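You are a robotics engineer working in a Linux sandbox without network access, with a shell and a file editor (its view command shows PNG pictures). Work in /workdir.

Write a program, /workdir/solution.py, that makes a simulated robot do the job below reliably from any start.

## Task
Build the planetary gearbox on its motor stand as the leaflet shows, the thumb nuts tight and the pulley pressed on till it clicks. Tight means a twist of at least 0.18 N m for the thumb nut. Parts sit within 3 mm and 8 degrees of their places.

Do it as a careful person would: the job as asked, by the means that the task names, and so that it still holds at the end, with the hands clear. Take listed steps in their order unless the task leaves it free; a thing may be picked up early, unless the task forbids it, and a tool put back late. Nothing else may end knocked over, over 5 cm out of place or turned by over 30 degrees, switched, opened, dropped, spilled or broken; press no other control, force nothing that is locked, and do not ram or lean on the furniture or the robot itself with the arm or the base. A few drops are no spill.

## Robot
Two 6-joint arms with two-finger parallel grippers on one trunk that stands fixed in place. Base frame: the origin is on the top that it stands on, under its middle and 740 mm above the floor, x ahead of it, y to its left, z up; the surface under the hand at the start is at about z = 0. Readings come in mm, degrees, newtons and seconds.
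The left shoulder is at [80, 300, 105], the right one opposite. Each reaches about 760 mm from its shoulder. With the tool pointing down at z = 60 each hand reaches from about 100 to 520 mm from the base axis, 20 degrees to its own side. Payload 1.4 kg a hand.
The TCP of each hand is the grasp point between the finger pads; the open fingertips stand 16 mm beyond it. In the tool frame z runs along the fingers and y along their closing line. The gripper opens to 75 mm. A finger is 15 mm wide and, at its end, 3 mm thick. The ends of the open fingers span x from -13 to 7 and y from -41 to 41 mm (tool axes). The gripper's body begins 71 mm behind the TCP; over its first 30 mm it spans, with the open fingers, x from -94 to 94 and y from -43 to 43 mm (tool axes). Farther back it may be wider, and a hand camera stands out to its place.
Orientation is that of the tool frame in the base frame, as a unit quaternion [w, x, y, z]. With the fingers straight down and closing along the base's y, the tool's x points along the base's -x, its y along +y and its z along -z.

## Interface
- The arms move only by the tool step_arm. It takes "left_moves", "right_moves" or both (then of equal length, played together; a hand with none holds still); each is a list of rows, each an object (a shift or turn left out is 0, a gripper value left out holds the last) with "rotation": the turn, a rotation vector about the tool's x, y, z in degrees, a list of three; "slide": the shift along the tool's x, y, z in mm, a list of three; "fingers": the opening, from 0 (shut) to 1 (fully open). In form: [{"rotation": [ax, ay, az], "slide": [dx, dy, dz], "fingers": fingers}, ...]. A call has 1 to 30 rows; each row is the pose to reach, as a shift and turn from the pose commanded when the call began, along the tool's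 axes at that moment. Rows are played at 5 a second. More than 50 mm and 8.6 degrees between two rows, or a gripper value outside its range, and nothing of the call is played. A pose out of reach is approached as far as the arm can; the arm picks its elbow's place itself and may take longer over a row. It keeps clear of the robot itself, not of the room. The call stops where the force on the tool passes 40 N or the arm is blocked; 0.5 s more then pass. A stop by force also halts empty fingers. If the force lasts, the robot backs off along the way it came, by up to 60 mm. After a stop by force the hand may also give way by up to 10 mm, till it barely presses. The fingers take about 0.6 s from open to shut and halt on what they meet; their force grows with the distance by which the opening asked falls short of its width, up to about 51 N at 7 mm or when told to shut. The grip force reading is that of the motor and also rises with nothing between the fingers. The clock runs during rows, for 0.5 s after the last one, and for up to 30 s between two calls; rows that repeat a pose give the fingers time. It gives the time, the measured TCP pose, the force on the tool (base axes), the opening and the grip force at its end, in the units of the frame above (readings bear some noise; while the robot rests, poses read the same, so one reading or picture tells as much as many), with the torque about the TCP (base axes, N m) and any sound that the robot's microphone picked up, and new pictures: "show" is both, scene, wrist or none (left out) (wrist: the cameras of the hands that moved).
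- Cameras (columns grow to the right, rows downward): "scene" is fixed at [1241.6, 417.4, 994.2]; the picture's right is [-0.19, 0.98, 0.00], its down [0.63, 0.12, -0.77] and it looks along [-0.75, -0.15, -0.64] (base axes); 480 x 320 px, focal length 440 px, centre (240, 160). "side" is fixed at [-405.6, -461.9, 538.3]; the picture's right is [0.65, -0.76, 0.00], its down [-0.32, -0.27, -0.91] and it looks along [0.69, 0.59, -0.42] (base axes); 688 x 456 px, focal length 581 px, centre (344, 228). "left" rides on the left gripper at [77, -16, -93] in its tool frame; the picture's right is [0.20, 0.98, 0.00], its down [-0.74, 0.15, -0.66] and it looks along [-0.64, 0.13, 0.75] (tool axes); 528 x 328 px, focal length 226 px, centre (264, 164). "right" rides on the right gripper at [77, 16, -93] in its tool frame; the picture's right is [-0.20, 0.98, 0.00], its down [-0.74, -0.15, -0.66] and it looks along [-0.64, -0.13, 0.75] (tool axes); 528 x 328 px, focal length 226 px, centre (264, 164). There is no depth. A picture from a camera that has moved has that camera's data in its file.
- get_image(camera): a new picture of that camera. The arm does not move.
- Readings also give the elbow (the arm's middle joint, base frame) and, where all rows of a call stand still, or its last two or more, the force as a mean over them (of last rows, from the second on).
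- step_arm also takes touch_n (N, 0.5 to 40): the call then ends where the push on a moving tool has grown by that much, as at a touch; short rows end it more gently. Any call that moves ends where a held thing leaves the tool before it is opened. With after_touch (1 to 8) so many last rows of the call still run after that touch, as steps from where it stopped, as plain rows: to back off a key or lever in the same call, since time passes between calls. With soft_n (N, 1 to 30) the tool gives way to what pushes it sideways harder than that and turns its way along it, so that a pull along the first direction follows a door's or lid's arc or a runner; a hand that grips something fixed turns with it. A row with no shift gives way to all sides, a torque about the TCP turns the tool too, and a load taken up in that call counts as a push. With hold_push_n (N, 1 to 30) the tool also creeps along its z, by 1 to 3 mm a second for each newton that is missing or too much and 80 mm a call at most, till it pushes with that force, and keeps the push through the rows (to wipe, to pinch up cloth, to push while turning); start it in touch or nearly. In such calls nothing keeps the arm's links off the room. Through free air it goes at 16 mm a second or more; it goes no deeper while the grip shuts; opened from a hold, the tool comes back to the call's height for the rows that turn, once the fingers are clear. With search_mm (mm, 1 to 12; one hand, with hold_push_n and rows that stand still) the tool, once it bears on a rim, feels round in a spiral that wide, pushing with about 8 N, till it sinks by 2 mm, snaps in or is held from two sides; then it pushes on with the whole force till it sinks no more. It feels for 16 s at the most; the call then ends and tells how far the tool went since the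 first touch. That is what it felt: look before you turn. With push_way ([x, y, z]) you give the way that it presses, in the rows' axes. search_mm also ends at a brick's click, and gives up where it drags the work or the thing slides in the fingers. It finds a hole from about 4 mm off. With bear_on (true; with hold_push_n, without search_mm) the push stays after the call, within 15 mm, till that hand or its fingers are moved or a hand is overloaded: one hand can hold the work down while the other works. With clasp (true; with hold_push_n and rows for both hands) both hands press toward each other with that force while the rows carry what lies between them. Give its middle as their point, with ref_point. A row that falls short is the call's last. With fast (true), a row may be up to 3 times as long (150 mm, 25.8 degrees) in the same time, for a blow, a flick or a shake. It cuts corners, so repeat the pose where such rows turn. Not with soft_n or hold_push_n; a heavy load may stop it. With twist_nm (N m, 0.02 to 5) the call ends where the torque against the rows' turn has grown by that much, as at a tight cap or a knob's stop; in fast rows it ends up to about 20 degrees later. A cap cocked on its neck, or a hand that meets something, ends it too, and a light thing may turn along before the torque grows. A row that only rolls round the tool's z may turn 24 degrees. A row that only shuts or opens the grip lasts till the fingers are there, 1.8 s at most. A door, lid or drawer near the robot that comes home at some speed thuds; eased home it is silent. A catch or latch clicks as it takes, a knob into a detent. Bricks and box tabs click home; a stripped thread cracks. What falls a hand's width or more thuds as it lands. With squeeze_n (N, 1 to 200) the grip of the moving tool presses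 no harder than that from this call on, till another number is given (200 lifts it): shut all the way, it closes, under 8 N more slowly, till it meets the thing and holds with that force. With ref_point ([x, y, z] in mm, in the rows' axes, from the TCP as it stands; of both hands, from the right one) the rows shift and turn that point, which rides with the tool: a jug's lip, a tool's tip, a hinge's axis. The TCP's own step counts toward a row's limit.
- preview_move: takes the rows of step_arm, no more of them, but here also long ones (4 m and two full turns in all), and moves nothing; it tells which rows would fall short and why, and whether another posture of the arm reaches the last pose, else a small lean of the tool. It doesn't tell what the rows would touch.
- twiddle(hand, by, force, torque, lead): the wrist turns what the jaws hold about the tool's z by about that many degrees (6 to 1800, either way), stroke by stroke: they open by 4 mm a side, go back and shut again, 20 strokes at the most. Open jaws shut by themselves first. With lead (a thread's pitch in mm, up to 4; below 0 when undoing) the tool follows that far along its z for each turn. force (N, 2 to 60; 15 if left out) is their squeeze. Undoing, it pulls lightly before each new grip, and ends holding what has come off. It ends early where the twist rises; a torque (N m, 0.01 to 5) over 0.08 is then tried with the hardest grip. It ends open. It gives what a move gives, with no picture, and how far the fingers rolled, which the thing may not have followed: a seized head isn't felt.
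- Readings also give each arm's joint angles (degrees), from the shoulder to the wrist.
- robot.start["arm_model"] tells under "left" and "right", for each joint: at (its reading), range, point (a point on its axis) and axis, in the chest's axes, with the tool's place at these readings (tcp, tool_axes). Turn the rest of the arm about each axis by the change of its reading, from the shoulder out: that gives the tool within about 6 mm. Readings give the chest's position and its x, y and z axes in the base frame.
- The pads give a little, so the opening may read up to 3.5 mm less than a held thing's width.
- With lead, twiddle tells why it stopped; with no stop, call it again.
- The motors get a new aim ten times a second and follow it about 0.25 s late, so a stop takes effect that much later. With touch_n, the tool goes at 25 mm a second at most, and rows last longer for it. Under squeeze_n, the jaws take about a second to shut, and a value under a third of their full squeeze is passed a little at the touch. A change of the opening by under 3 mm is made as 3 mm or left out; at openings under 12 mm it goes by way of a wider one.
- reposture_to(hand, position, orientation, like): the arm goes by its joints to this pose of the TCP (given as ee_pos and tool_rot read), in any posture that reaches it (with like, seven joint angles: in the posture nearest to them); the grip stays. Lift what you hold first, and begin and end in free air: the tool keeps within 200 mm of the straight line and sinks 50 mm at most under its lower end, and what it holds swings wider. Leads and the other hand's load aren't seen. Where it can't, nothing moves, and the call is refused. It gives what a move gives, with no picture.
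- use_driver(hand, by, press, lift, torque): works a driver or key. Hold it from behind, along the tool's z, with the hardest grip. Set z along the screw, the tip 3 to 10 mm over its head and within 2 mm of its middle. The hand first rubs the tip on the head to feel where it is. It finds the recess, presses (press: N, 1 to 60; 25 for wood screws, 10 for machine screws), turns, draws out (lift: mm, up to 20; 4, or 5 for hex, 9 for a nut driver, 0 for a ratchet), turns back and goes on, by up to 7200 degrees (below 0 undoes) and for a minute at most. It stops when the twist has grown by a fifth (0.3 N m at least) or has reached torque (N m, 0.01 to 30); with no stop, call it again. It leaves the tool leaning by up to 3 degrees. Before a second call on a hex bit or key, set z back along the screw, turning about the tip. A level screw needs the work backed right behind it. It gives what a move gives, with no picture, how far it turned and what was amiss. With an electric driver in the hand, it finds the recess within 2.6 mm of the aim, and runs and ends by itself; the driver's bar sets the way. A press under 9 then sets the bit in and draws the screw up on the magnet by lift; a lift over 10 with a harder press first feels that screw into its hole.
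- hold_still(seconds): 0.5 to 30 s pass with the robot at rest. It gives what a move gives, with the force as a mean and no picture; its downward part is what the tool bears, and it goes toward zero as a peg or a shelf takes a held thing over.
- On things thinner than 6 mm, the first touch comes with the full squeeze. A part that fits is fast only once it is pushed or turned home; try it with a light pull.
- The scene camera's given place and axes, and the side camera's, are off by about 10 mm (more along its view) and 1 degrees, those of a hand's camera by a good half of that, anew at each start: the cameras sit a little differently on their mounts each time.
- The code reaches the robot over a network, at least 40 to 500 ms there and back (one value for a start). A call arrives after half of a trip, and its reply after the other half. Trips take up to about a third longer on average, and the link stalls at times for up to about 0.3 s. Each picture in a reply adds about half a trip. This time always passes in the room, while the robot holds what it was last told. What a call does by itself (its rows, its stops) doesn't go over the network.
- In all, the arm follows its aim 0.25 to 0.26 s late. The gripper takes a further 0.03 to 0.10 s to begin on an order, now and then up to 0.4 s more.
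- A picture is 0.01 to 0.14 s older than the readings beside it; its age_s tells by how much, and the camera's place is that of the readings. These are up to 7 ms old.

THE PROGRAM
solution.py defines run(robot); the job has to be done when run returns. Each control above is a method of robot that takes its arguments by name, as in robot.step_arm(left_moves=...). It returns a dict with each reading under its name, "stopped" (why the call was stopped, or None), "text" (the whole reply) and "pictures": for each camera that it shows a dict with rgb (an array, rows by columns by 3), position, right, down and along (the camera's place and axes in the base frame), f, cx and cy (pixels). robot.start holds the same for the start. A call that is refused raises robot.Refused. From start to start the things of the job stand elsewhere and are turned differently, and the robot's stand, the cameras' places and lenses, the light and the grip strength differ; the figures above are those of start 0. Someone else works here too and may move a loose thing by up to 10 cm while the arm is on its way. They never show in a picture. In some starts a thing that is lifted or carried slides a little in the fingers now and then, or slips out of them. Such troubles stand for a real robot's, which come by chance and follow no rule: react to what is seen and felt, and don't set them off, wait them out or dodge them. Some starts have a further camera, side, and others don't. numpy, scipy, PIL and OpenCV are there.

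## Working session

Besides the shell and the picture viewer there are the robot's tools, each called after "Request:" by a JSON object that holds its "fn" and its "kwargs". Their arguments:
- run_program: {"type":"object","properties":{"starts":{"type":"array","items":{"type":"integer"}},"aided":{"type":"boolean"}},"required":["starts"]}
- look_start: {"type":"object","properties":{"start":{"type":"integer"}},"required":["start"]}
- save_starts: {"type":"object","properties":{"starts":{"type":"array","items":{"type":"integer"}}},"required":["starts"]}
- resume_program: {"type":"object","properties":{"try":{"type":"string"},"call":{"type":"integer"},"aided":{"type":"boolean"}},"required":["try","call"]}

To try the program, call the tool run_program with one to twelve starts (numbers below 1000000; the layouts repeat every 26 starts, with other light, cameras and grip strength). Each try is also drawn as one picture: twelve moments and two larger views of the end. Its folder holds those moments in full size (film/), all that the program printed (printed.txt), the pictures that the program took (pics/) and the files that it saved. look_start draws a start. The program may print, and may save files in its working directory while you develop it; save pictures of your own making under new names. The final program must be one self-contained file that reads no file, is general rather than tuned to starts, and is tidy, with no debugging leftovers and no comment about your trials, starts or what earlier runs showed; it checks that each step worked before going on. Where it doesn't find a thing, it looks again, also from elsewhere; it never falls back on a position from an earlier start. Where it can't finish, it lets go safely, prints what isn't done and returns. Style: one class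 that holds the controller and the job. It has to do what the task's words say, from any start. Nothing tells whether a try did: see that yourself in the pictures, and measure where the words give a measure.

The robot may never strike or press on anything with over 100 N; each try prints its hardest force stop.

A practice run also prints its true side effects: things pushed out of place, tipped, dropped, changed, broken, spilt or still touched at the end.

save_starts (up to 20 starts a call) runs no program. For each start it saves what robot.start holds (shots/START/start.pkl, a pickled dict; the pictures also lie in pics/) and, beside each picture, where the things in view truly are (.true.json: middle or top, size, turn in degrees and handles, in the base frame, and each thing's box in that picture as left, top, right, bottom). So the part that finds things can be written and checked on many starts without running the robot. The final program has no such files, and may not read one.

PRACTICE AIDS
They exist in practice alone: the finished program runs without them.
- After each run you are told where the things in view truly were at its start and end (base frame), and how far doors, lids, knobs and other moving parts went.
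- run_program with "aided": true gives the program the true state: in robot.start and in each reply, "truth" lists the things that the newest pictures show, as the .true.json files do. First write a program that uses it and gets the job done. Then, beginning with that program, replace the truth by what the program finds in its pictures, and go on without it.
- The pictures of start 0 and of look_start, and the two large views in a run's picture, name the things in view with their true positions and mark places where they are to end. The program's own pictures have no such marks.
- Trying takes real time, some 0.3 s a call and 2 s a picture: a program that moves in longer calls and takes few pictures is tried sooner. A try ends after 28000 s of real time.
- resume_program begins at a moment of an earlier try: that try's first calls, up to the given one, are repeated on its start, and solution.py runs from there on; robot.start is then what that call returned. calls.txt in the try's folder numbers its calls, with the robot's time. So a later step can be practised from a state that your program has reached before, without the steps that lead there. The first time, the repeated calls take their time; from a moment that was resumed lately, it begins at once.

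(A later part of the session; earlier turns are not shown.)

```bash
cd /workdir; cat src/a_head.py src/b_shapes.py src/c_hand.py
```

```text
"""Builds the planetary gearbox on its motor stand.

The hand cameras find the parts by colour and measure them by fitting edge
models. One Kalman filter holds the places of all parts and the errors of both
arms. Lengths are in mm, joint angles in degrees, small turns in radians.
"""
import functools
import itertools
from types import SimpleNamespace as Record

import cv2
import numpy as np
from scipy.sparse.csgraph import dijkstra
from scipy.spatial import cKDTree
from scipy.spatial.transform import Rotation

cv2.setNumThreads(1)

# ---------------------------------------------------------------- poses


def length(v):
    return np.sqrt(np.einsum('...i,...i', v, v))


def unit(v):
    return v / (length(v)[..., None] + 1e-12)


def wrap(angle, period):
    return (angle + period / 2) % period - period / 2


def cross_matrix(v):
    return np.cross(np.eye(3), np.asarray(v)[..., None, :])


def pose(step):
    """The pose of a shift and a rotation vector, or the poses of many."""
    step = np.array(step, float)
    T = np.zeros(step.shape[:-1] + (4, 4))
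    T[..., :3, :3] = Rotation.from_rotvec(step.reshape(-1, 6)[:, 3:]).as_matrix().reshape(T.shape[:-2] + (3, 3))
    T[..., :3, 3] = step[..., :3]
    T[..., 3, 3] = 1
    return T


def place(x=0., y=0., z=0., yaw=0.):
    x, y, z, yaw = np.broadcast_arrays(x, y, z, yaw)
    return pose(np.stack([x, y, z, 0 * x, 0 * x, np.radians(yaw)], -1))


def axes_pose(axes, origin):
    U, _, V = np.linalg.svd(np.transpose(axes))
    T = place(*origin)
    T[:3, :3] = U @ V
    return T


inv = np.linalg.inv


def gap(A, B):
    """The shift and rotation vector from pose A to pose B, in A's axes."""
    D = inv(A) @ B
    turn = Rotation.from_matrix(D[..., :3, :3].reshape(-1, 3, 3)).as_rotvec()
    return np.concatenate([D[..., :3, 3], turn.reshape(D.shape[:-2] + (3,))], -1)


def apply(T, points):
    return points @ np.swapaxes(T[..., :3, :3], -1, -2) + T[..., None, :3, 3]


def adjoint(T):
    R = T[:3, :3]
    return np.block([[R, cross_matrix(T[:3, 3]) @ R], [np.zeros((3, 3)), R]])


def yaw_of(T):
    return np.degrees(np.arctan2(T[..., 1, 0], T[..., 0, 0]))


def tilt_of(T):
    return np.degrees(np.arccos(np.clip(T[..., 2, 2], -1, 1)))


def spread(*sigmas):
    """Variances of three shifts (mm) and three turns (degrees)."""
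    return np.r_[sigmas[:3], np.radians(sigmas[3:])] ** 2


def polar(radius, angle):
    return np.stack([radius * np.cos(np.radians(angle)), radius * np.sin(np.radians(angle))], -1)


# ---------------------------------------------------------------- the parts

THIRDS = np.array([0., 120., 240.])
STUDS, PINS = polar(58, THIRDS), polar(30, THIRDS)
DECK, STAGE, STUD_TOP = 56., 24.5, 122.
# The leaflet's steps: the part, which earlier one carries it (0 is the stand), where on that one, how high and how
# turned, and how far above its seat it begins to engage. Carriers and planets are turned relative to the stand.
LEAFLET = [('carrier', 0, (0, 0), DECK, 60, 4.5), ('sun', 0, (0, 0), DECK + 4.5, 0, 13),
           *[('planet', 1, pin, 4.3, 15, 18.7) for pin in PINS], ('ring', 0, (0, 0), DECK, 0, 66),
           ('geared plate', 1, (0, 0), 18.8, 0, 4.5), ('carrier', 7, (0, 0), 4.3, 60, 19),
           *[('planet', 8, pin, 4.3, 15, 18.7) for pin in PINS], ('ring', 0, (0, 0), DECK + STAGE, 0, 41.5),
           ('output plate', 8, (0, 0), 18.8, 0, 4.5), ('cover', 0, (0, 0), DECK + 2 * STAGE, 0, 17),
           *[('nut', 14, stud, 5, 0, 12) for stud in STUDS],
           ('bearing', 14, (0, 0), 5, 0, 24), ('pulley', 13, (0, 0), 21, 0, 15)]
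# How far above its seat the sliding fit of a part ends; from there on it is screwed or pressed.
RELEASE = {'nut': 6., 'bearing': 18., 'pulley': 9.}
PITCH, TIGHT = 1., 0.18
MAT, PLAIN, RED, ORANGE, YELLOW, BLUE = range(6)
KINDRED = {PLAIN: [PLAIN], RED: [RED], BLUE: [BLUE], ORANGE: [ORANGE, YELLOW], YELLOW: [YELLOW, ORANGE]}


def circle(radius, at=(0, 0), n=36):
    return polar(radius, np.arange(n) * 360 / n) + at


def threefold(outline):
    return np.vstack([outline @ place(yaw=a)[:2, :2].T for a in THIRDS])


def triangle(reach, corner):
    return threefold(polar(corner, np.linspace(-60, 60, 9)) + (reach, 0))


def lugged_disc():
    return threefold(np.vstack([polar(8.05, np.linspace(-90, 90, 11)) + STUDS[0],
                                polar(53, np.linspace(8.74, 111.26, 28))]))


def loft(rings, hole=False, blind=False, creased=True, weight=1.):
    """A solid or a hole through stacked outlines; weight tells how well its edges show."""
    return Record(rings=np.array(rings, float), hole=hole, blind=blind, creased=creased, weight=weight)


def prism(outline, *heights, **options):
    return loft([np.c_[outline, np.full(len(outline), z)] for z in heights], **options)


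def post(radius, at, foot, top, chamfer, n=24, **options):
    profile = (radius, foot), (radius, top - chamfer), (radius - chamfer, top)
    return loft([np.c_[circle(r, at, n), np.full(n, z)] for r, z in profile], **options)


def teeth(count, root, tip, widths, foot, top, turn=0., weight=0.6):
    def section(z, narrowing, slope):
        side = np.array([[r, -w / 2 * narrowing, z + slope * k] for r, w, k in
                         zip((root, (root + tip) / 2, tip), widths, (0, 0.5, 1))])
        return np.vstack([side, side[::-1] * (1, -1, 1)])[::1 if tip > root else -1]
    rings = np.array([section(foot, 0.1, 1.4), section(foot + 1.8, 1, 0),
                      section(top - 1.8, 1, 0), section(top, 0.1, -1.4)])
    return [loft(apply(place(yaw=turn + 360 * i / count), rings), creased=False, weight=weight)
            for i in range(count)]


def gear(foot, top):
    return [prism(circle(12), foot, top)] + teeth(12, 12, 17.05, (3.7, 2.9, 1.7), foot, top)


def holed_plate():
    return [prism(triangle(30, 9.2), 0, 4)] + [prism(circle(5.05, p, 24), 0, 4, hole=True) for p in PINS]


def stud_holes(top):
    return [prism(circle(3.3, s, 16), 0, top, hole=True) for s in STUDS]


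def across(width, height, turns, at=(0, 0), cost=0.):
    """Grips: the middle, the fingertips' height, the turn of the closing line, the width and a cost."""
    return [(*at, height, turn, width, cost) for turn in turns]


def catalogue():
    """Every kind of part: its solids, colour, number, period of symmetry and grips."""
    any_way, tooth_gaps = np.arange(0, 360, 15), np.arange(15, 360, 30)
    gear_grips = across(33.5, 4.5, tooth_gaps) + across(33.5, 7.5, tooth_gaps, cost=0.7)
    arc = np.linspace(-26.6, 26.6, 4)
    window = np.vstack([polar(42.85, arc), polar(21, arc[::-1])])
    return {
        'stand': Record(
            colour=PLAIN, count=1, period=120, grips=[],
            lofts=[prism(triangle(58, 16), 0, 6, weight=0.5), prism(circle(30), 6, 48, weight=0),
                   prism(lugged_disc(), 48, DECK), prism(circle(17.7), DECK, DECK + 4.5),
                   post(5.55, (0, 0), DECK + 4.5, 73.2, 1.1, n=6)]
            + [prism(circle(7, s, 24), 6, 48, weight=0.3) for s in STUDS]
            + [post(2.85, s, DECK, STUD_TOP, 0.8, weight=0.6) for s in STUDS]),
        'carrier': Record(
            colour=PLAIN, count=2, period=120,
            lofts=[prism(triangle(30, 9.2), 0, 4.2), prism(circle(18.15, n=48), 0, 4.2, hole=True)]
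            + [post(4.85, p, 4.2, 23, 1.3, creased=False) for p in PINS],
            grips=[g for a, p in zip(THIRDS, PINS) for g in
                   across(61.7, 11, (a + 90, a + 270), -p / 2) + across(9.7, 9, any_way[::2], p, cost=3)]),
        'sun': Record(
            colour=YELLOW, count=1, period=60, grips=gear_grips,
            lofts=gear(0, 14) + [prism(circle(5.82, n=6), 0, 14, hole=True, weight=1.5)]),
        'planet': Record(
            colour=RED, count=6, period=30, grips=gear_grips,
            lofts=gear(0, 14) + [prism(circle(5.05, n=24), 0, 14, hole=True)]),
        'ring': Record(
            colour=BLUE, count=2, period=120,
            lofts=[prism(lugged_disc(), 0, STAGE), prism(circle(47.9, n=72), 0, STAGE, hole=True, weight=0.5)]
            + stud_holes(STAGE) + teeth(36, 47.9, 43, (4.8, 3.6, 1.9), 0, STAGE, weight=0.2),
            grips=[g for a in range(5, 360, 10) if abs(wrap(a, 120)) > 20
                   for z, cost in ((13, 0), (17.5, 1.5)) for g in across(11, z, (a, a + 180), polar(47.7, a), cost)]),
        'geared plate': Record(
            colour=YELLOW, count=1, period=120, grips=across(33.5, 12.5, tooth_gaps),
            lofts=holed_plate() + [prism(circle(17.9, n=48), 4, 8.5, weight=0.4)] + gear(8.5, 23.5)),
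        'output plate': Record(
            colour=ORANGE, count=1, period=120, grips=across(14, 18, any_way),
            lofts=holed_plate() + [post(7, (0, 0), 4, 35.7, 1, creased=False)]),
        'cover': Record(
            colour=PLAIN, count=1, period=120, grips=across(42, 6.5, any_way),
            lofts=[prism(lugged_disc(), 0, 5), prism(circle(21, n=48), 5, 13),
                   prism(circle(16.2, n=48), 5, 13, hole=True, blind=True), prism(circle(8.85), 0, 5, hole=True)]
            + stud_holes(5) + [prism(window @ place(yaw=a + 60)[:2, :2].T, 0, 5, hole=True) for a in THIRDS]),
        'nut': Record(
            colour=PLAIN, count=3, period=0, grips=across(25.5, 3.5, any_way),
            lofts=[prism(circle(7.1), 0, 4.3, weight=0.2), prism(circle(12.7), 4.3, 13.2),
                   prism(circle(4.6, n=16), 13.2, 13.3, weight=1.5),
                   prism(circle(3.2, n=16), 0, 13.3, hole=True, weight=1.5)]),
        'bearing': Record(
            colour=PLAIN, count=1, period=0, grips=across(32, 3, any_way),
            lofts=[prism(circle(16.05, n=48), 0, 9), prism(circle(13.25), 8.9, 9, hole=True),
                   prism(circle(9.95), 8.9, 9), prism(circle(7.35), 0, 9, hole=True)]),
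        'pulley': Record(
            colour=PLAIN, count=1, period=0, grips=across(40, 3, any_way),
            lofts=[prism(circle(20.1, n=48), 0, 1.5), prism(circle(17, n=48), 1.5, 16.5, weight=0.3),
                   prism(circle(20.1, n=48), 16.5, 18), prism(circle(7.35), 0, 18, hole=True)]),
    }


def edge_model(lofts, step=1.5):
    """Points on the edges of the solids, with their direction and the normals of both faces."""
    rows = []
    for solid in lofts:
        S = solid.rings[:, ::-1] if solid.hole else solid.rings
        N = np.roll(S, -1, 1)
        walls = unit(np.cross(N[:-1] - S[:-1] + N[1:] - S[1:], S[1:] - S[:-1] + N[1:] - N[:-1]))
        up = np.zeros_like(walls[:1]) + (0, 0, 1)
        faces = np.concatenate([up if solid.blind else -up, walls, up])
        for rim, group in (1, (S, N, faces[:-1], faces[1:])), (0, (S[:-1], S[1:], np.roll(walls, 1, 1), walls)):
            A, B, one, other = (x.reshape(-1, 3) for x in group)
            crease = ((one * other).sum(1) < 0.8) & bool(solid.creased and rim)
            size = length(B - A)
            count = np.maximum(1, np.round(size / step)).astype(int)
            weight = solid.weight * np.minimum(size / count / step, 1) * np.where(one[:, 2] < -0.99, 0.5, 1)
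            i = np.repeat(np.arange(len(A)), count * (size > 0.3) * (weight > 0))
            t = (np.arange(len(i)) - np.searchsorted(i, i) + 0.5) / count[i]
            rows.append(np.c_[A[i] + (B - A)[i] * t[:, None], unit(B - A)[i], one[i], other[i], crease[i], weight[i]])
    E = np.vstack(rows)
    return Record(points=E[:, :3], ways=E[:, 3:6], one=E[:, 6:9], other=E[:, 9:12],
                  crease=E[:, 12] > 0, weights=E[:, 13])


def build_shape(kind):
    """Adds to a catalogue entry its edges, half-millimetre voxels, surface and top faces."""
    shape = Record(**vars(kind), **vars(edge_model(kind.lofts)))
    corners = np.vstack([solid.rings.reshape(-1, 3) for solid in kind.lofts])
    shape.low, shape.high = corners.min(0) - 1, corners.max(0) + 1
    shape.radius, shape.height = length(corners[:, :2]).max(), corners[:, 2].max()
    shape.hull = np.vstack([solid.rings[:, ::2].reshape(-1, 3) for solid in kind.lofts if not solid.hole])
    V = np.zeros(np.ceil((shape.high - shape.low) * 2).astype(int)[::-1], np.uint8)
    for solid in kind.lofts:
        levels = solid.rings[:, :, 2].mean(1)
        for k, z in enumerate(shape.low[2] + (np.arange(len(V)) + 0.5) / 2):
            if levels[0] <= z < levels[-1]:
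                j = np.searchsorted(levels, z, 'right') - 1
                t = (z - levels[j]) / (levels[j + 1] - levels[j])
                outline = (solid.rings[j] * (1 - t) + solid.rings[j + 1] * t - shape.low)[:, :2]
                cv2.fillPoly(V[k], [np.round((outline * 2 - 0.5) * 16).astype(np.int32)], int(not solid.hole), shift=4)

    def core(voxels, size=3):
        inner = np.array([cv2.erode(layer, np.ones((size, size), np.uint8)) for layer in voxels])
        inner[1:-1] &= inner[:-2] & inner[2:]
        return inner

    coarse = np.ascontiguousarray(V[::2, ::2, ::2])
    surface = np.argwhere(coarse > core(coarse))[:, ::-1] + shape.low + 0.25
    shape.tree = cKDTree(surface)
    shape.sparse = surface[np.unique(np.floor(surface / 7), axis=0, return_index=True)[1]]
    top = (len(coarse) - coarse[::-1].argmax(0)) * coarse.any(0)
    top = top.astype(np.uint8)
    flat = np.argwhere((top > 0) & (cv2.erode(top, np.ones((3, 3))) == top))
    flat = flat[::len(flat) // 150 + 1]
    shape.skin = np.c_[flat[:, ::-1], top[tuple(flat.T)] - 2] + shape.low + 0.25
    shape.voxels = core(V).view(bool)
    return shape


def hidden(shape, points, eye):
    """Which of the points the shape hides from the eye, all in the shape's frame."""
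    rays = unit(eye - points)
    rays = np.where(np.abs(rays) < 1e-6, 1e-6, rays)
    a, b = (shape.low - points) / rays, (shape.high - points) / rays
    enter, leave = np.maximum(np.minimum(a, b).max(1), 0.6), np.maximum(a, b).min(1)
    result = np.zeros(len(points), bool)
    i = np.nonzero(leave > enter)[0]
    if len(i):
        samples = np.linspace(0, 1, int(min((leave - enter)[i].max() / 0.9 + 2, 110)))
        t = (enter[i, None] + (leave - enter)[i, None] * samples).astype(np.float32)
        start, way = np.float32(2 * (points[i] - shape.low)), np.float32(2 * rays[i])
        cells = [np.clip((start[:, c, None] + way[:, c, None] * t).astype(np.int32), 0, shape.voxels.shape[2 - c] - 1)
                 for c in (2, 1, 0)]
        result[i] = shape.voxels[tuple(cells)].any(1)
    return result


# ---------------------------------------------------------------- the robot

JOINTS = [0, 1, 3, 4, 5, 6]
FRICTION = np.array([0.3, 0.8, 0.5, 0.6, 0.75, 0.45])  # degrees of command that a joint ignores
STIFFNESS = np.array([80, 80, 80, 10, 10, 10]) * 1000.  # N mm a radian
SAG = np.array([0.1, 0.4, 0.6, 0.6, 0.2, 0.2])  # degrees by which a joint may give unread as the arm stretches
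FULL_OPENING, FULL_SQUEEZE = 75., 200
TILTS = (-36, -28, -15, 0, 10, 20, 30, 38, 45)
DRAWN_IN, REARED = (-25., 112., 82., 90., 0.), (-25., 72., 84., 90., 0.)  # postures of all joints but the first
DOWN = np.diag([-1., 1., -1., 1.])
# Sections of a finger in the tool frame: z, back and front x, inner and outer y.
FINGER = np.array([[-63, -84.4, 0.0, 3.9, 29.3], [-51, -67.0, 4.4, 3.2, 25.1], [-36, -51.2, 6.4, 2.4, 17.1],
                   [-21, -37.5, 6.0, 1.3, 11.0], [-9, -26.7, 5.5, 0.6, 7.0], [-1, -19.8, 5.8, 0.2, 5.6],
                   [5, -14.2, 5.8, 0, 4.5], [10, -9.7, 5.9, 0, 3.6], [15, -5.0, 5.8, 0, 2.7]])
TIP = np.array([0.4, 0., 15.])
PINCH = np.array([-1.5, 0., 10.])
# Spheres (x, y, z, radius) round the gripper's body, and round the mast between the arms.
GRIPPER = np.array([[-44, 0, -130, 42], [-44, 0, -90, 32], [25, 0, -115, 16]]
                   + [[x, y, -82, 22] for x in (-74, -44, -12) for y in (-28, 0, 28)], float)
MAST = np.array([[*p, 25, 27] for p in circle(27, n=8)] + [[0, 0, 75, 45]]
                + [[-0.3 * (z - 70), 0, z, 30] for z in range(110, 660, 25)], float)
# The coarse hulls by which the robot keeps a hand off itself: spheres on the hand (the camera's as on the right one)
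# and on a finger, and rods (two ends and a radius) on the mast.
HAND_HULL = np.array([[-49, 0, -191, 46], [-26, 0, -79, 49], [-82, -27, -74, 24], [-82, 27, -74, 24],
                      [87, 17, -111, 19], [88, 32, -102, 7]], float)
FINGER_HULL = np.array([[-5, -1, -12, 21], [-2, 15, -56, 19], [-61, -2, -60, 38]], float)
MAST_HULL = np.array([[-3, 0, 30, -3, 0, 32, 48], [10, 0, 77, -219, 0, 591, 16]], float)


def finger_rings(opening):
    rings = np.array([[[back, inner, z], [front, inner, z], [front, outer, z], [back, 0.8 * outer + 0.2 * inner, z]]
                      for z, back, front, inner, outer in FINGER]) + (0, opening / 2, 0)
    return rings, (rings * (1, -1, 1))[:, ::-1]


@functools.cache
def finger_spheres(opening):
    """Points on both fingers' surfaces, closer together towards the tips."""
    spheres = []
    for z in np.r_[np.arange(-63, -20, 7), np.arange(-16, 0, 4), 3, 6, 9, 12, 15]:
        back, front, inner, outer = (np.interp(z, FINGER[:, 0], FINGER[:, c]) for c in range(1, 5))
        radius = (outer - inner) / 2
        middle = opening / 2 + inner + radius
        row = np.linspace(back + radius, front - radius, int((front - back) / (radius + 1.5)) + 1)
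        spheres += [[x, side * middle, min(z, TIP[2] - radius), radius] for x in row for side in (-1, 1)]
    return np.array(spheres)


def leant(tilt):
    """The tool's turn when it points down, leant about its closing line so that it reaches farther."""
    return DOWN @ pose([0, 0, 0, 0, -np.radians(tilt), 0])


def holds_of(shape):
    """The tool's poses in a part's frame, grouped by width; poses alike by the part's symmetry share a number."""
    corners, holds = finger_rings(0)[0].reshape(-1, 3), []
    for width in sorted({grip[4] for grip in shape.grips}):
        opening, rows, keys = min(width + 14, FULL_OPENING), [], {}
        fingers = finger_spheres(round(opening))
        for (x, y, z, turn, _, cost), tilt in itertools.product([g for g in shape.grips if g[4] == width], TILTS):
            lean = leant(tilt) @ place(*-PINCH)
            T = place(x, y, z - apply(lean, corners)[:, 2].min(), turn - 90) @ lean
            back = turn - turn % shape.period if shape.period else turn
            key = (*np.round(place(yaw=-back)[:2, :2] @ (x, y) + 0.001), z, turn - back, tilt)
            if (shape.tree.query(apply(T, fingers[:, :3]))[0] - fingers[:, 3]).min() > 0.8:
                rows.append((T, tilt, cost, shape.height - z, keys.setdefault(key, len(keys))))
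        T, tilt, cost, depth, alike = map(np.array, zip(*rows))
        holds.append(Record(T=T, tilt=tilt, cost=cost, depth=depth.max(), alike=alike, width=width, opening=opening))
    return holds


def within_row_limits(start, poses, pace):
    """The poses, with more put before any that is farther off than one row may go, and which pose each leads to."""
    rows, sources = [], []
    for i, (before, after) in enumerate(zip([start, *poses], poses)):
        step = gap(before, after)
        count = int(max(length(step[:3]) / 49, np.degrees(length(step[3:])) / 8.4) / pace) + 1
        rows += list(before @ pose(np.linspace(0, 1, count + 1)[1:, None] * step))
        sources += [i] * count
    return np.array(rows), sources


def chain(arm, q):
    """How each link is displaced from the arm model's posture, at joint angles q."""
    angle = np.radians(q - arm.at)[..., None, None]
    R = np.eye(3) + np.sin(angle) * arm.cross + (1 - np.cos(angle)) * (arm.cross @ arm.cross)
    T = np.zeros(R.shape[:-2] + (4, 4))
    T[..., :3, :3], T[..., 3, 3] = R, 1
    T[..., :3, 3] = arm.pivots - (R @ arm.pivots[..., None])[..., 0]
    for j in range(1, 6):
        T[..., j, :, :] = T[..., j - 1, :, :] @ T[..., j, :, :]
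    return T


def hand_hull(arm, q, opening):
    """The centres and radii of the hand's coarse hull at joint angles q."""
    finger = FINGER_HULL + (0, opening / 2, 0, 0)
    spheres = np.vstack([HAND_HULL * (1, np.sign(arm.told[1, 3]), 1, 1), finger, finger * (1, -1, 1, 1)])
    return apply(chain(arm, q)[..., 5, :, :] @ arm.home, spheres[:, :3]), spheres[:, 3]


def arm_hull(arm, q):
    """The rods round an arm's foot, shoulder and upper arm at joint angles q."""
    links = chain(arm, q) @ inv(chain(arm, np.zeros(6))) @ arm.foot
    rods = [(arm.foot, (0, -69, 37), (0, 69, 37), 39), (arm.foot, (0, 0, 96), (0, 0, 98), 54),
            (links[..., 0, :, :], (-17, -9, 130), (22, 0, 98), 39),
            (links[..., 1, :, :], (24, 0, 112), (-7, 0, 351), 37)]
    return [(*np.moveaxis(apply(T, np.array([a, b], float)), -2, 0), radius) for T, a, b, radius in rods]


def from_rod(points, a, b, radius):
    offsets, way = points - a[..., None, :], (b - a)[..., None, :]
    along = np.clip((offsets * way).sum(-1) / (way * way).sum(-1), 0, 1)
    return length(offsets - along[..., None] * way) - radius


def joint_twists(arm, links, about):
    """How the point about moves and the tool turns for a radian of each joint."""
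    axes = (links[..., :3, :3] @ arm.axes[..., None])[..., 0]
    pivots = (links[..., :3, :3] @ arm.pivots[..., None])[..., 0] + links[..., :3, 3]
    return np.swapaxes(np.concatenate([np.cross(axes, about[..., None, :] - pivots), axes], -1), -1, -2)


def solve_joints(arm, goals, q, low, high, firmness=200., rounds=25):
    """Joint angles for tool poses, begun at q, and by how much they miss; firmness weighs the turn."""
    q = np.clip(np.broadcast_to(q, goals.shape[:-2] + (6,)), low, high)
    weights = np.array([1, 1, 1, firmness, firmness, firmness])
    for _ in range(rounds):
        links = chain(arm, q)
        T = links[..., 5, :, :] @ arm.home
        miss = (T[..., :3, :3] @ gap(T, goals).reshape(q.shape[:-1] + (2, 3, 1))[..., 0].swapaxes(-1, -2))
        miss = miss.swapaxes(-1, -2).reshape(q.shape) * weights
        if np.abs(miss).max() < 0.01:
            break
        J = joint_twists(arm, links, T[..., :3, 3]) * weights[:, None]
        pull = (miss[..., None, :] @ J)[..., 0, :]
        J = J * ~(((q <= low) & (pull < 0)) | ((q >= high) & (pull > 0)))[..., None, :]
        Jt = np.swapaxes(J, -1, -2)
        damping = (20 + 10 * length(miss))[..., None, None] * np.eye(6)
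        step = np.degrees(np.linalg.solve(Jt @ J + damping, Jt @ miss[..., None]))[..., 0]
        q = np.clip(q + step / np.maximum(1, np.abs(step).max(-1, keepdims=True) / 25), low, high)
    return q, length(miss)
```

```bash
cd /workdir; cat src/d_vision.py src/e_filter.py
```

```text
# ---------------------------------------------------------------- pictures


def make_view(picture):
    """A picture with what the edge fits need of it."""
    rgb = picture['rgb'].astype(np.float32)
    image, light = (cv2.GaussianBlur(rgb ** gamma, (0, 0), 0.6) for gamma in (1, 2.2))
    gx, gy = cv2.Sobel(image, -1, 1, 0, scale=1 / 8), cv2.Sobel(image, -1, 0, 1, scale=1 / 8)
    xx, xy, yy = (gx * gx).sum(2), (gx * gy).sum(2), (gy * gy).sum(2)
    grain = np.dstack([xx - yy, 2 * xy]) / (xx + yy + 1e-3)[..., None]
    return Record(image=image, light=light, grain=grain, contrast=np.sqrt(xx + yy), focal=picture['f'],
                  centre=np.array([picture['cx'], picture['cy']]) - 0.5, free=np.ones(image.shape[:2], bool),
                  told=axes_pose([picture['right'], picture['down'], picture['along']], picture['position']))


def colour_labels(view, mat):
    """Labels each pixel by its colour beside the mat's; also gives the mat's colour in this picture."""
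    logs = np.log(cv2.GaussianBlur(view.image, (0, 0), 0.6) + 12)
    chroma = logs[..., ::2] - logs[..., 1:2]
    greenish = (chroma.sum(2) < -0.2) & (chroma[..., 0] < -0.08) & (chroma[..., 1] < 0.08) & view.free
    if greenish.mean() > 0.05:
        mat = np.median(chroma[greenish], 0)
    cast = (mat[0] - mat[1] + 0.4 * -mat.sum()) / 2
    red, blue = chroma[..., 0] - cast, chroma[..., 1] + cast
    labels = np.where(red + blue < 0.45 * mat.sum(), MAT, PLAIN).astype(np.uint8)
    labels[(blue > 0.08) & (blue - red > 0.4)] = BLUE
    warm = (red - blue > 0.4) & (red > -0.1)
    hue = blue / np.minimum(blue - red, -0.01)
    labels[warm] = np.where(hue > 0.78, YELLOW, ORANGE)[warm]
    labels[(red > 0.2) & (hue < 0.35)] = RED
    return labels, mat


def project(view, points):
    return points[..., :2] / np.maximum(points[..., 2:], 1) * view.focal + view.centre


def in_sight(view, points):
    """Which points of the camera's frame fall on the free part of the picture, and their pixels."""
    height, width = view.free.shape
    pixels = np.round(project(view, points))
    inside = (points[..., 2] > 15) & (pixels > 2).all(-1) & (pixels < (width - 3, height - 3)).all(-1)
    column, row = np.moveaxis((pixels * inside[..., None]).astype(int), -1, 0)
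    return inside & view.free[row, column], (row, column)


def outline_mask(view, groups, grow=0):
    """The pixels within the convex outline of each group of points of the camera's frame."""
    mask = np.zeros(view.free.shape, np.uint8)
    for points in groups:
        pixels = np.round(np.clip(project(view, points), -3000, 3000)).astype(np.int32)
        cv2.fillConvexPoly(mask, cv2.convexHull(pixels), 1)
    return cv2.dilate(mask, np.ones((2 * grow + 1,) * 2, np.uint8)) > 0


def unhidden(view, T, points, blockers):
    """The indices of the points of a part at T that are in sight and behind none of the blockers."""
    i = np.nonzero(in_sight(view, apply(T, points))[0])[0]
    for shape, B in blockers:
        back = inv(B)
        i = i[~hidden(shape, apply(back @ T, points[i]), back[:3, 3])]
    return i


def contour(shape, T, every=1):
    """The indices of the model's edge points that face the camera as an outline or a crease."""
    rays = unit(inv(T)[:3, 3] - shape.points)
    one, other = (shape.one * rays).sum(1) > 0, (shape.other * rays).sum(1) > 0
    showing = ((one ^ other) | (shape.crease & one)) & (np.abs((shape.ways * rays).sum(1)) < 0.95)
    return np.nonzero(showing)[0][::every]


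def edge_pixels(view, T, points, ways):
    """Where edge points lie in the picture, and their normals there."""
    pixels = project(view, apply(T, points))
    along = unit(project(view, apply(T, points + 0.1 * ways)) - pixels)
    return pixels, along[:, ::-1] * (1, -1)


def doubled(normals):
    return np.c_[normals[:, 0] ** 2 - normals[:, 1] ** 2, 2 * normals[:, 0] * normals[:, 1]]


def shift_scores(view, pixels, normals, weights, reach):
    """How well edges lie on those of the picture, for every shift up to reach."""
    if not hasattr(view, 'edges'):
        strength = view.contrast / (view.contrast + 8) * view.free
        view.edges = cv2.GaussianBlur(view.grain * np.float32(strength[..., None]), (0, 0), 1)
    low = np.floor(pixels.min(0)).astype(int)
    size = np.ceil(pixels.max(0)).astype(int) - low + 1
    template = np.zeros((size[1], size[0], 2), np.float32)
    np.add.at(template, tuple(np.round(pixels - low).astype(int).T[::-1]), doubled(normals) * weights[:, None])
    padded = cv2.copyMakeBorder(view.edges, *[reach] * 4, cv2.BORDER_CONSTANT)
    window = padded[low[1]:low[1] + size[1] + 2 * reach, low[0]:low[0] + size[0] + 2 * reach]
    return cv2.matchTemplate(window, template, cv2.TM_CCORR) / weights.sum()


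def fit_edges(view, T, points, ways, weights, prior, prior_info, widths):
    """Moves the pose T till the edge points lie on the picture's edges, matching within ever fewer pixels."""
    rows = np.arange(len(points))
    for width in widths:
        pixels, normals = edge_pixels(view, T, points, ways)
        steps = np.arange(-np.ceil(2.5 * width) - 1, np.ceil(2.5 * width) + 1.01, 0.5)
        x, y = np.float32(pixels.T[..., None] + normals.T[..., None] * steps)
        profile = cv2.remap(view.light, x, y, cv2.INTER_CUBIC, borderMode=cv2.BORDER_REPLICATE)
        slope = length(profile[:, 2:] - profile[:, :-2])
        before, peak, after = slope[:, :-2], slope[:, 1:-1], slope[:, 2:]
        is_peak = (peak >= before) & (peak > after)
        offsets = steps[2:-2] + is_peak * 0.25 * (before - after) / np.minimum(before - 2 * peak + after, -1e-6)
        agreement = (cv2.remap(view.grain, x, y, cv2.INTER_LINEAR)[:, 2:-2] * doubled(normals)[:, None]).sum(2)
        contrast = 1.1 * cv2.remap(view.contrast, x, y, cv2.INTER_LINEAR)[:, 2:-2]
        strength = is_peak * contrast ** 2 / (contrast ** 2 + 60) * np.clip(0.2 + agreement, 0, 1)
        seen = apply(T, points)
        pull = (np.c_[normals, -(normals * seen[:, :2]).sum(1) / seen[:, 2]] * view.focal / seen[:, 2:]) @ T[:3, :3]
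        J = np.c_[pull, np.cross(points, pull)]
        step, away = np.zeros(6), gap(prior, T)
        for _ in range(4):
            misses = offsets - (J @ step)[:, None]
            liking = strength * np.exp(-0.5 * (misses / width) ** 2)
            best = (liking * np.minimum(contrast, 60) ** 0.5).argmax(1)
            trust = weights * liking[rows, best]
            info, force = (J.T * trust) @ J, J.T @ (trust * misses[rows, best])
            change = np.linalg.solve(info + prior_info, force - prior_info @ (away + step))
            step += change
        T = T @ pose(step)
    away = gap(prior, T)
    return Record(T=T, info=info, force=force - info @ change, score=trust.sum() / weights.sum(),
                  surprise=away @ prior_info @ away)


def finger_edges(opening, eye):
    """The fingers' outline as seen from the eye: points and directions in the tool frame."""
    model = edge_model([loft(rings[1:], creased=False) for rings in finger_rings(opening)], 2.)
    i = contour(model, place(*-eye))
    i = i[model.points[i, 2] > FINGER[1, 0] + 0.1]
    return model.points[i], model.ways[i]


def find_mount(shots, told):
    """The camera's pose on the tool, from pictures of the fingers at known openings."""
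    def outline(view, opening, T):
        points, ways = finger_edges(opening, inv(T)[:3, 3])
        i = in_sight(view, apply(T, points))[0]
        return points[i], ways[i], np.ones(i.sum())

    trials = []
    for depth in range(-27, 28, 3):
        T, scores = place(z=depth) @ inv(told), 0
        for view, opening in shots:
            points, ways, weights = outline(view, opening, T)
            scores = scores + shift_scores(view, *edge_pixels(view, T, points, ways), weights * (points[:, 2] > -35), 34)
        shift = (np.array(np.unravel_index(scores.argmax(), scores.shape))[::-1] - 34) * T[2, 3] / view.focal
        trials.append((scores.max(), place(*shift) @ T))
    T = max(trials, key=lambda trial: trial[0])[1]
    to_camera = adjoint(inv(told))
    prior_info = to_camera.T @ np.diag(1 / spread(4, 4, 9, 0.4, 0.4, 0.4)) @ to_camera
    for width in 4, 3, 2, 1.5, 1, 0.8, 0.8:
        fits = [fit_edges(view, T, *outline(view, opening, T), T, 1e9 * np.eye(6), [width]) for view, opening in shots]
        T = T @ pose(np.linalg.solve(sum(f.info for f in fits) + prior_info,
                                     sum(f.force for f in fits) - prior_info @ gap(inv(told), T)))
    return inv(T)


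def mask_hand(view, mount, opening):
    """Takes the gripper out of the free part of a hand camera's picture."""
    groups = [rings[k:k + 2].reshape(-1, 3) for rings in finger_rings(opening) for k in range(len(FINGER) - 1)]
    groups.append(np.array(list(itertools.product((-96, 12), (-70, 70), (-100, -64))), float))
    view.free &= ~outline_mask(view, [apply(inv(mount), points) for points in groups], 2)


# ---------------------------------------------------------------- the job

SLOTS = 44
CELL = 10.
HOVER = 14.
BRIM, OVERHEAD = 20., 290.  # how far things beside the mat may jut over its edge, and how high they mostly are
SEATED = 2.6  # a part that seems no higher than this over its seat is home
# How a part may have shifted unnoticed since it was last seen.
ON_MAT, IN_SEAT = np.diag(spread(2, 2, 0, 0, 0, 3)), np.diag(spread(0.2, 0.2, 0.2, 0.2, 0.2, 2))
GRID = np.stack(np.meshgrid(np.arange(-700, 1000, CELL), np.arange(-1100, 1100, CELL), [0.], indexing='ij'), -1)[:, :, 0]


def cell_of(points):
    cells = np.round((points[..., :2] - GRID[0, 0, :2]) / CELL).astype(int)
    return tuple(np.moveaxis(np.clip(cells, 0, np.array(GRID.shape[:2]) - 1), -1, 0))


class Job:
    """The controller and the job. A step that may be tried anew raises RuntimeError, a vain search LookupError."""

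    def __init__(self, robot):
        self.robot = robot
        self.shapes = {kind: build_shape(entry) for kind, entry in catalogue().items()}
        self.holds = {kind: holds_of(shape) for kind, shape in self.shapes.items()}
        self.covariance = np.zeros((6 * SLOTS, 6 * SLOTS))
        self.troubles = (RuntimeError, ValueError, cv2.error, robot.Refused)
        self.nodes, self.parts, self.built, self.stand, self.seat = [], [], [], None, None
        self.active, self.heard, self.spent, self.node_count, self.heading = None, '', set(), 0, 0.
        self.mat = np.zeros(GRID.shape[:2], bool)
        self.sharpness, self.searched = np.zeros((2,) + self.mat.shape)
        self.off_mat = np.zeros(self.mat.shape)
        self.random = np.random.default_rng(0)
        self.arms = [self.make_arm(side, robot.start) for side in ('left', 'right')]
        self.note(robot.start)

    def make_arm(self, side, start):
        model, chest = start['arm_model'][side], np.array(start['chest position'])
        pivots, axes = np.array(model['point'])[JOINTS] + chest, unit(np.array(model['axis'])[JOINTS])
        low, high = np.array(model['range'])[JOINTS].T
        low[2] = 10
        foot = place(*pivots[0, :2])
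        told = inv(self.read_pose(start, side)) @ make_view(start['pictures'][side]).told
        at = np.array(model['at'])[JOINTS]
        return self.add_node(
            np.eye(4), None, (0.5, 0.5, 0.5, 0.2, 0.2, 0.2), side=side, at=at, q=at, pivots=pivots, axes=axes,
            cross=cross_matrix(axes), low=low, high=high, foot=foot, told=told, mount=told, load=None,
            home=axes_pose(model['tool_axes'], model['tcp'] + chest), command=self.read_pose(start, side),
            mat_colour=np.array([-0.27, -0.16]),
            base=self.add_node(foot, None, (8, 8, 6, 0.3, 0.3, 0.3)),
            wrist=self.add_node(np.eye(4), None, (1.2, 1, 2, 0.4, 0.4, 0.4)),
            zeros=self.add_node(None, None, (1, 0.7, 0.7, 2.5, 2.5, 3.5), angles=np.zeros(6)))

    # -- the filter: every node is a pose relative to its parent, or an arm's joint zeros

    def add_node(self, T, parent, sigmas, **more):
        slot = min(set(range(SLOTS)) - {node.slot for node in self.nodes})
        self.node_count += 1
        node = Record(number=self.node_count, slot=slot, span=slice(6 * slot, 6 * slot + 6), T=T, parent=parent, **more)
        self.nodes.append(node)
        self.reset(node, spread(*sigmas) if T is not None else np.radians(sigmas) ** 2)
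        return node

    def reset(self, node, variances):
        self.covariance[node.span] = self.covariance[:, node.span] = 0
        self.covariance[node.span, node.span] = np.diag(variances)

    def loosen(self, node, *sigmas):
        self.covariance[node.span, node.span] += np.diag(spread(*sigmas))

    def links(self, arm, q):
        return arm.base.T @ inv(arm.foot) @ chain(arm, q + arm.zeros.angles)

    def tool(self, arm, q):
        """Where the tool truly is at the joint readings q."""
        return self.links(arm, q)[..., 5, :, :] @ arm.home @ arm.wrist.T @ arm.T

    def joints(self, arm, goals, q, margin=0.5, **options):
        """The joint readings at which the tool is truly at the goals, and by how much it misses."""
        zeros = arm.zeros.angles
        goals = arm.foot @ inv(arm.base.T) @ goals @ inv(arm.wrist.T @ arm.T)
        q, miss = solve_joints(arm, goals, q + zeros, arm.low + zeros + margin, arm.high + zeros - margin, **options)
        return q - zeros, miss

    def where(self, node):
        if node is None:
            return np.eye(4)
        return self.tool(node, node.q) if node in self.arms else self.where(node.parent) @ node.T

    def twists(self, node):
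        """How each of the filter's states moves a node, in the base frame."""
        J = np.zeros((6, 6 * SLOTS)) if node is None or node in self.arms else self.twists(node.parent)
        if node is not None:
            J[:, node.span] = adjoint(self.where(node))
        if node in self.arms:
            J[:, node.wrist.span] = J[:, node.span]
            J[:, node.base.span] = adjoint(node.base.T)
            J[:, node.zeros.span] = joint_twists(node, self.links(node, node.q), np.zeros(3))
        return J

    def relation(self, frame, node):
        """A node's pose in a frame (or for an arm, in its camera's), and how the states move it there."""
        origin, W = self.where(frame) @ getattr(frame, 'mount', np.eye(4)), self.where(node)
        return inv(origin) @ W, adjoint(inv(W)) @ (self.twists(node) - self.twists(frame))

    def absorb(self, frame, node, measured, info, force=0.):
        """Updates all states by one measurement of a node's pose in a frame."""
        total = np.zeros(6 * SLOTS)
        for _ in range(4):
            T, J = self.relation(frame, node)
            PJ = self.covariance @ J.T
            gain = PJ @ inv(np.eye(6) + info @ J @ PJ)
            steps = (gain @ (force + info @ (gap(T, measured) + J @ total)) - total).reshape(-1, 6)
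            total += steps.ravel()
            poses = pose(steps)
            for other in self.nodes:
                if other.T is None:
                    other.angles = other.angles + np.degrees(steps[other.slot])
                else:
                    other.T = other.T @ poses[other.slot]
            if np.abs(steps).max() < 2:
                break
        self.covariance -= gain @ info @ PJ.T
        self.covariance = (self.covariance + self.covariance.T) / 2

    def anchor(self, node, parent, turn=0.):
        """Hands a node to another parent, or turns it about its axis, keeping what is known of it."""
        W = self.where(node) @ place(yaw=turn)
        F = np.eye(6 * SLOTS)
        F[node.span] = adjoint(inv(W)) @ (self.twists(node) - self.twists(parent))
        self.covariance = F @ self.covariance @ F.T
        node.T, node.parent = inv(self.where(parent)) @ W, parent

    def assume(self, frame, node, T, *sigmas):
        self.absorb(frame, node, T, np.diag(1 / spread(*sigmas)))

    def add_part(self, kind, T, parent=None, sigmas=(150, 150, 0.05, 0.05, 0.05, 10)):
        part = self.add_node(T, parent, sigmas, kind=kind, shape=self.shapes[kind],
                             turn_known=False, sharpest=0., misses=0, slack=ON_MAT)
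        self.parts.append(part)
        return part

    def forget(self, part):
        self.reset(part, np.zeros(6))
        self.parts.remove(part)
        self.nodes.remove(part)

    def loose(self, kind=None):
        return [part for part in self.parts if part.parent is None and kind in (None, part.kind)]
```

```bash
cd /workdir; cat src/f_see.py
```

```text
    # -- seeing

    def picture(self, arm):
        view = make_view(self.robot.get_image(camera=arm.side)['pictures'][arm.side])
        view.read, view.q = arm.read, arm.q
        return view

    def look(self, arm, view=None):
        """Measures all parts that the hand's camera shows and finds new ones; gives those measured."""
        view = view or self.picture(arm)
        view.arm, view.fits = arm, {}
        mask_hand(view, arm.mount, arm.width)
        spheres = self.fixed_spheres(arm)
        centres = apply(inv(self.where(arm) @ arm.mount), spheres[:, :3])
        mask = np.zeros(view.free.shape, np.uint8)
        for centre, radius in zip(centres, spheres[:, 3]):
            if centre[2] > 2 * radius:
                pixel, size = project(view, centre), view.focal * radius * length(centre) ** 0.5 / centre[2] ** 1.5
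                cv2.circle(mask, tuple(int(c) for c in pixel), int(size), 1, -1)
        view.free &= mask == 0
        view.labels, arm.mat_colour = colour_labels(view, arm.mat_colour)
        if self.built:
            self.follow_gearbox(view)
        camera = self.where(arm) @ arm.mount
        order = sorted(self.parts, key=lambda p: (p is not arm.load,
                                                  length(gap(camera, self.where(p))[:3]) / p.shape.radius))
        seen = [part for part in order if self.track(view, part)]
        seen += self.discover(view, seen)
        for pair in itertools.combinations(self.loose(), 2):
            first, second = sorted(pair, key=lambda part: (part is self.stand, part.sharpest))
            if first in self.parts and length(gap(first.T, second.T)[:2]) < min(first.shape.radius, second.shape.radius):
                self.forget(first)
        self.chart(view)
        return [part for part in seen if part in self.parts]

    def blockers(self, view, part, T):
        """The parts that may hide some of this one, with their poses in the camera's frame."""
        def cone(shape, pose_):
            middle = apply(pose_, np.array([[0, 0, shape.height / 2]]))[0]
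            return unit(middle), np.hypot(shape.radius, shape.height / 2) / length(middle)

        back = inv(self.where(view.arm) @ view.arm.mount)
        way, size = cone(part.shape, T)
        others = [(other.shape, back @ self.where(other)) for other in self.parts if other is not part]
        return [(shape, B) for shape, B in others if length(cone(shape, B)[0] - way) < size + cone(shape, B)[1]
                and length(B[:3, 3]) < length(T[:3, 3]) + shape.radius + part.shape.radius + 60]

    def match(self, view, part):
        """Fits a part's model near where it is expected; None where too little of it is in sight."""
        shape = part.shape
        T, J = self.relation(view.arm, part)
        scale = view.focal / length(T[:3, 3])
        if scale < 0.22 or in_sight(view, apply(T, shape.skin))[0].mean() < 0.2:
            return None
        blockers = self.blockers(view, part, T)
        doubt = J @ self.covariance @ J.T + part.slack + np.diag(spread(0.15, 0.15, 0.15, 0.15, 0.15, 0.15))
        turns = [0.]
        if shape.period and not part.turn_known:
            turns = np.arange(0, shape.period, max(7.5, 5 / scale))
            doubt[5] = doubt[:, 5] = 0
            doubt[5, 5] = np.radians(6) ** 2
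        every = max(1, round(1 / scale))
        G = np.c_[np.eye(2), -T[:2, 3] / T[2, 3]] @ T[:3, :3] * view.focal / T[2, 3]
        scatter = G @ doubt[:3, :3] @ G.T + np.eye(2)
        reach = int(np.clip(3.5 * np.linalg.eigvalsh(scatter)[1] ** 0.5, 4, 45))
        shifts = np.stack(np.meshgrid(*[np.arange(-reach, reach + 1)] * 2), -1)
        unlikely = 0.008 * (shifts @ inv(scatter) * shifts).sum(-1)

        def edges(A):
            i = contour(shape, A, every)
            i = i[unhidden(view, A, shape.points[i], [(shape, A)] + blockers)]
            return shape.points[i], shape.ways[i], shape.weights[i] * min(1, 0.6 * scale * every)

        trials = []
        for turn in turns:
            points, ways, weights = edges(T @ place(yaw=turn))
            if len(points) >= 20:
                pixels, normals = edge_pixels(view, T @ place(yaw=turn), points, ways)
                scores = shift_scores(view, pixels, normals, weights, reach) - unlikely
                trials.append((scores.max(), turn, shifts.reshape(-1, 2)[scores.argmax()]))
        fits = []
        for _, turn, shift in sorted(trials, key=lambda trial: -trial[0])[:3]:
            R, back = place(yaw=turn), adjoint(place(yaw=-turn))
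            fit = Record(T=T @ pose(doubt[:, :3] @ G.T @ inv(scatter) @ shift) @ R)
            for widths in (2.5 * min(1, scale + 0.3), 1.5), (1.1, 0.8):
                model = edges(fit.T)
                if len(model[0]) < 20:
                    break
                fit = fit_edges(view, fit.T, *model, T @ R, inv(back @ doubt @ back.T), widths)
            else:
                skin = shape.skin[unhidden(view, fit.T, shape.skin, blockers)]
                labels = view.labels[in_sight(view, apply(fit.T, skin))[1]]
                fit.exposed = len(skin) / len(shape.skin)
                fitting = labels != MAT if part.parent else np.isin(labels, [PLAIN] + KINDRED[shape.colour])
                fit.coloured, fit.pure = np.array([fitting.sum(), (labels == shape.colour).sum()]) / max(len(skin), 1)
                fit.turn, fit.scale, fit.points = turn, scale, model[0]
                fit.merit = fit.score - 0.002 * fit.surprise
                fit.good = (fit.score > (0.3 if part.parent else 0.4) and fit.coloured > 0.55
                            and (fit.surprise < 45 or fit.merit > 0.5))
                fits.append(fit)
        best = max(fits, key=lambda f: f.merit, default=None)
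        return best if best and best.exposed > 0.15 else None

    def accept(self, view, part, fit):
        """Takes a fit into the filter, allowing for the errors that all its edges share."""
        shape, ray = part.shape, unit(inv(fit.T)[:3, 3])
        blur = (0.15 + 0.12 / fit.scale) / fit.scale
        shared = np.diag([blur] * 3 + [blur / shape.radius] * 3) ** 2
        shared[:3, :3] += np.outer(ray, ray) * (0.8 * blur * length(fit.T[:3, 3]) / shape.radius) ** 2
        if shape.period and not part.turn_known:
            self.anchor(part, part.parent, fit.turn)
            self.loosen(part, 0, 0, 0, 0, 0, 10)
            needed = 1.0 if shape.radius < 20 else 0.5
            part.turn_known = fit.scale > needed and fit.exposed > 0.6
        soften = inv(np.eye(6) + fit.info @ shared)
        info, force = soften @ fit.info, soften @ fit.force
        T, J = self.relation(view.arm, part)
        pull = force + info @ gap(T, fit.T)

        def evidence(share):
            doubt = J @ self.covariance @ J.T + share * part.slack
            widened = np.eye(6) + info @ doubt
            return pull @ doubt @ inv(widened) @ pull - np.log(np.linalg.det(widened)) - 6 * (share > 0)

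        fit.shifted = max((0, 0.03, 0.2, 1, 5), key=evidence)
        self.covariance[part.span, part.span] += fit.shifted * part.slack
        self.absorb(view.arm, part, fit.T, info, force)
        part.sharpest, part.misses = max(part.sharpest, fit.scale * fit.exposed), 0
        part.score = fit.score

    def track(self, view, part):
        """Measures a known part; a loose one that is plainly not where it was is forgotten."""
        if part.parent in self.arms and part.parent is not view.arm:
            return False
        fit = view.fits[part.slot] = self.match(view, part)
        if fit and fit.good:
            self.accept(view, part, fit)
            return True
        if fit and fit.exposed > 0.6 and fit.scale > 0.5 * min(part.sharpest, 1):
            part.misses += 1
            if part.parent is None and part is not self.stand and (fit.scale > 0.8 or part.misses > 1):
                self.forget(part)
        return False

    def follow_gearbox(self, view):
        """Where the gearbox's top fits badly, tries whether the stand has been dragged, and goes with the best fit."""
        top = [part for part in self.built if part.shape.radius > 50][-1]
        first = self.match(view, top)
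        if not first or first.scale < 0.6 or first.exposed < 0.3 or first.merit > 0.5:
            return
        before, covariance, trials = self.stand.T, self.covariance.copy(), []
        self.loosen(self.stand, 10, 10, 0, 0, 0, 4)
        for turn in range(-48, 49, 8):
            self.stand.T = before @ place(yaw=turn)
            fit = self.match(view, top)
            if fit and fit.good and fit.merit > max(first.merit + 0.12, 0.42):
                trials.append((fit, self.stand.T))
        if trials:
            fit, self.stand.T = max(trials, key=lambda trial: trial[0].merit)
            self.trace('DRAGGED %.2f %.2f' % (first.merit, fit.merit), gap(before, self.stand.T))
            self.accept(view, top, fit)
        else:
            self.stand.T, self.covariance = before, covariance

    def blobs(self, view, seen):
        """The patches on the mat that no measured part explains, nearest first."""
        back = inv(self.where(view.arm) @ view.arm.mount)
        known = outline_mask(view, [apply(back @ self.where(part), part.shape.hull) for part in seen], 2)
        usable, found = view.free & ~known, []
        for mask in [view.labels != MAT] + [view.labels == colour for colour in (RED, ORANGE, YELLOW, BLUE)]:
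            mask = np.uint8(mask & usable)
            for outline in cv2.findContours(mask, cv2.RETR_CCOMP, cv2.CHAIN_APPROX_SIMPLE)[0]:
                hull = cv2.convexHull(outline)
                area = cv2.contourArea(hull)
                if not 20 < area < 60000 or cv2.contourArea(outline, True) > 0:
                    continue
                inside = cv2.fillConvexPoly(np.zeros_like(mask), hull, 1)
                around = (cv2.dilate(inside, np.ones((9, 9), np.uint8)) > cv2.dilate(inside, np.ones((5, 5), np.uint8)))
                if (around & usable & (view.labels == MAT)).sum() < 0.5 * around.sum():
                    continue
                shares = np.bincount(view.labels[(inside & mask) > 0], minlength=6) * (0, 0.6, 1, 1, 1, 1)
                moments = cv2.moments(hull)
                middle = np.array([moments['m10'], moments['m01']]) / area
                found.append(Record(colour=shares.argmax(), middle=middle, hull=hull[:, 0], inside=inside > 0))
        return sorted(found, key=lambda blob: blob.middle[1])

    def discover(self, view, seen):
        """Tries every kind of fitting colour and size on each unexplained patch."""
        new = []
        for blob in self.blobs(view, seen):
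            camera = self.where(view.arm) @ view.arm.mount
            rays = unit(np.c_[np.vstack([blob.middle, blob.hull]) - view.centre, [view.focal] * (len(blob.hull) + 1)])
            rays = rays @ camera[:3, :3].T
            if rays[0, 2] > -0.15 or len(self.nodes) >= SLOTS:
                continue
            angle = np.ptp(rays @ unit(np.cross(rays[0], (0, 0, 1))))
            trials = []
            for kind, shape in self.shapes.items():
                distance = (min(shape.height / 2, 30) - camera[2, 3]) / rays[0, 2]
                size = angle * distance / shape.radius / 2
                spot = place(*(camera[:3, 3] + rays[0] * distance)[:2])
                taken = any(length(gap(self.where(p), spot)[:2]) < p.shape.radius for p in seen + new)
                if blob.colour in KINDRED[shape.colour] and 0.6 < size < 1.35 and not taken:
                    doubt = 2 + 0.02 * distance + 0.15 * shape.radius
                    part = self.trial_part(view, kind, spot, doubt)
                    fit = self.match(view, part)
                    self.forget(part)
                    if fit and fit.good and fit.exposed > 0.6:
                        outline = outline_mask(view, [apply(fit.T, shape.hull[shape.hull[:, 2] <= DECK])]) & view.free
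                        overlap = (outline & blob.inside).sum() / (outline | blob.inside).sum()
                        if overlap > 0.55:
                            trials.append((fit.score + overlap + 0.3 * fit.pure, kind, spot, fit))
            if trials:
                new += self.admit(view, *max(trials, key=lambda trial: trial[0])[1:], seen + new)
        return new

    def trial_part(self, view, kind, spot, doubt):
        """A part on the mat about where the camera's ray meets it, however unsure the camera's pose is."""
        part = self.add_part(kind, spot)
        T = self.relation(view.arm, part)[0]
        ray = unit(inv(T)[:3, 3])
        info = np.zeros((6, 6))
        info[:3, :3] = (np.eye(3) - np.outer(ray, ray)) / doubt ** 2
        self.absorb(view.arm, part, T, info)
        return part

    def admit(self, view, kind, spot, fit, seen):
        """Enters a newly found part in place of any unconfirmed one that it overlaps."""
        if kind == 'stand' and self.stand:
            if self.stand in seen or fit.scale < 0.5:
                return []
            part = self.stand
            fit.turn = wrap(yaw_of(spot) + fit.turn - yaw_of(part.T), 120)
            fit = self.refind_stand(view, spot, fit.turn)
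            if not fit:
                return []
        else:
            part = self.add_part(kind, spot)
        self.accept(view, part, fit)
        for other in self.loose():
            if other is not part and other not in seen and other is not self.stand and \
                    length(gap(other.T, part.T)[:2]) < max(other.shape.radius, part.shape.radius) + 8:
                if other.sharpest > 1.5 * fit.scale and not other.misses and kind != 'stand':
                    self.forget(part)
                    return []
                self.forget(other)
        if kind == 'stand':
            self.stand = part
        return [part]

    def refind_stand(self, view, spot, turn):
        """Fits the stand, with all that is on it, at a spot that it has been moved to."""
        before, covariance = self.stand.T, self.covariance.copy()
        self.stand.T = place(*spot[:2, 3], yaw=yaw_of(before) + turn)
        self.reset(self.stand, spread(15, 15, 0.05, 0.05, 0.05, 8))
        fit = self.match(view, self.stand)
        if fit and fit.good:
            return fit
        self.stand.T, self.covariance = before, covariance
        return None

    def chart(self, view):
        """Notes where the picture shows the mat; the hands keep over it, away from walls and the leaflet."""
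        back = inv(self.where(view.arm) @ view.arm.mount)
        cells = apply(back, GRID.reshape(-1, 3)).reshape(GRID.shape)
        shown, pixels = in_sight(view, cells)
        hulls = [apply(back @ self.where(part), part.shape.hull) for part in self.parts]
        shown &= ~outline_mask(view, [h for h in hulls if h[:, 2].min() > 10], 2)[pixels]
        scale = view.focal / length(cells) * shown
        better = (scale > 0.2) & (scale > 0.8 * self.sharpness)
        self.mat[better] = (view.labels[pixels] == MAT)[better]
        self.sharpness, self.searched = np.maximum(self.sharpness, scale), np.maximum(self.searched, scale)
        clear = self.mat | (length(GRID) < 90)
        for spot, radius in [(arm.foot, 130) for arm in self.arms] + [(p.T, p.shape.radius + 15) for p in self.loose()]:
            clear |= length(GRID - spot[:3, 3]) < radius
        clear = cv2.morphologyEx(np.uint8(clear), cv2.MORPH_CLOSE, cv2.getStructuringElement(cv2.MORPH_ELLIPSE, (13, 13)))
        outside, inside = (cv2.distanceTransform(mask, cv2.DIST_L2, 5) for mask in (1 - clear, clear))
        self.off_mat = CELL * (outside - inside)
```

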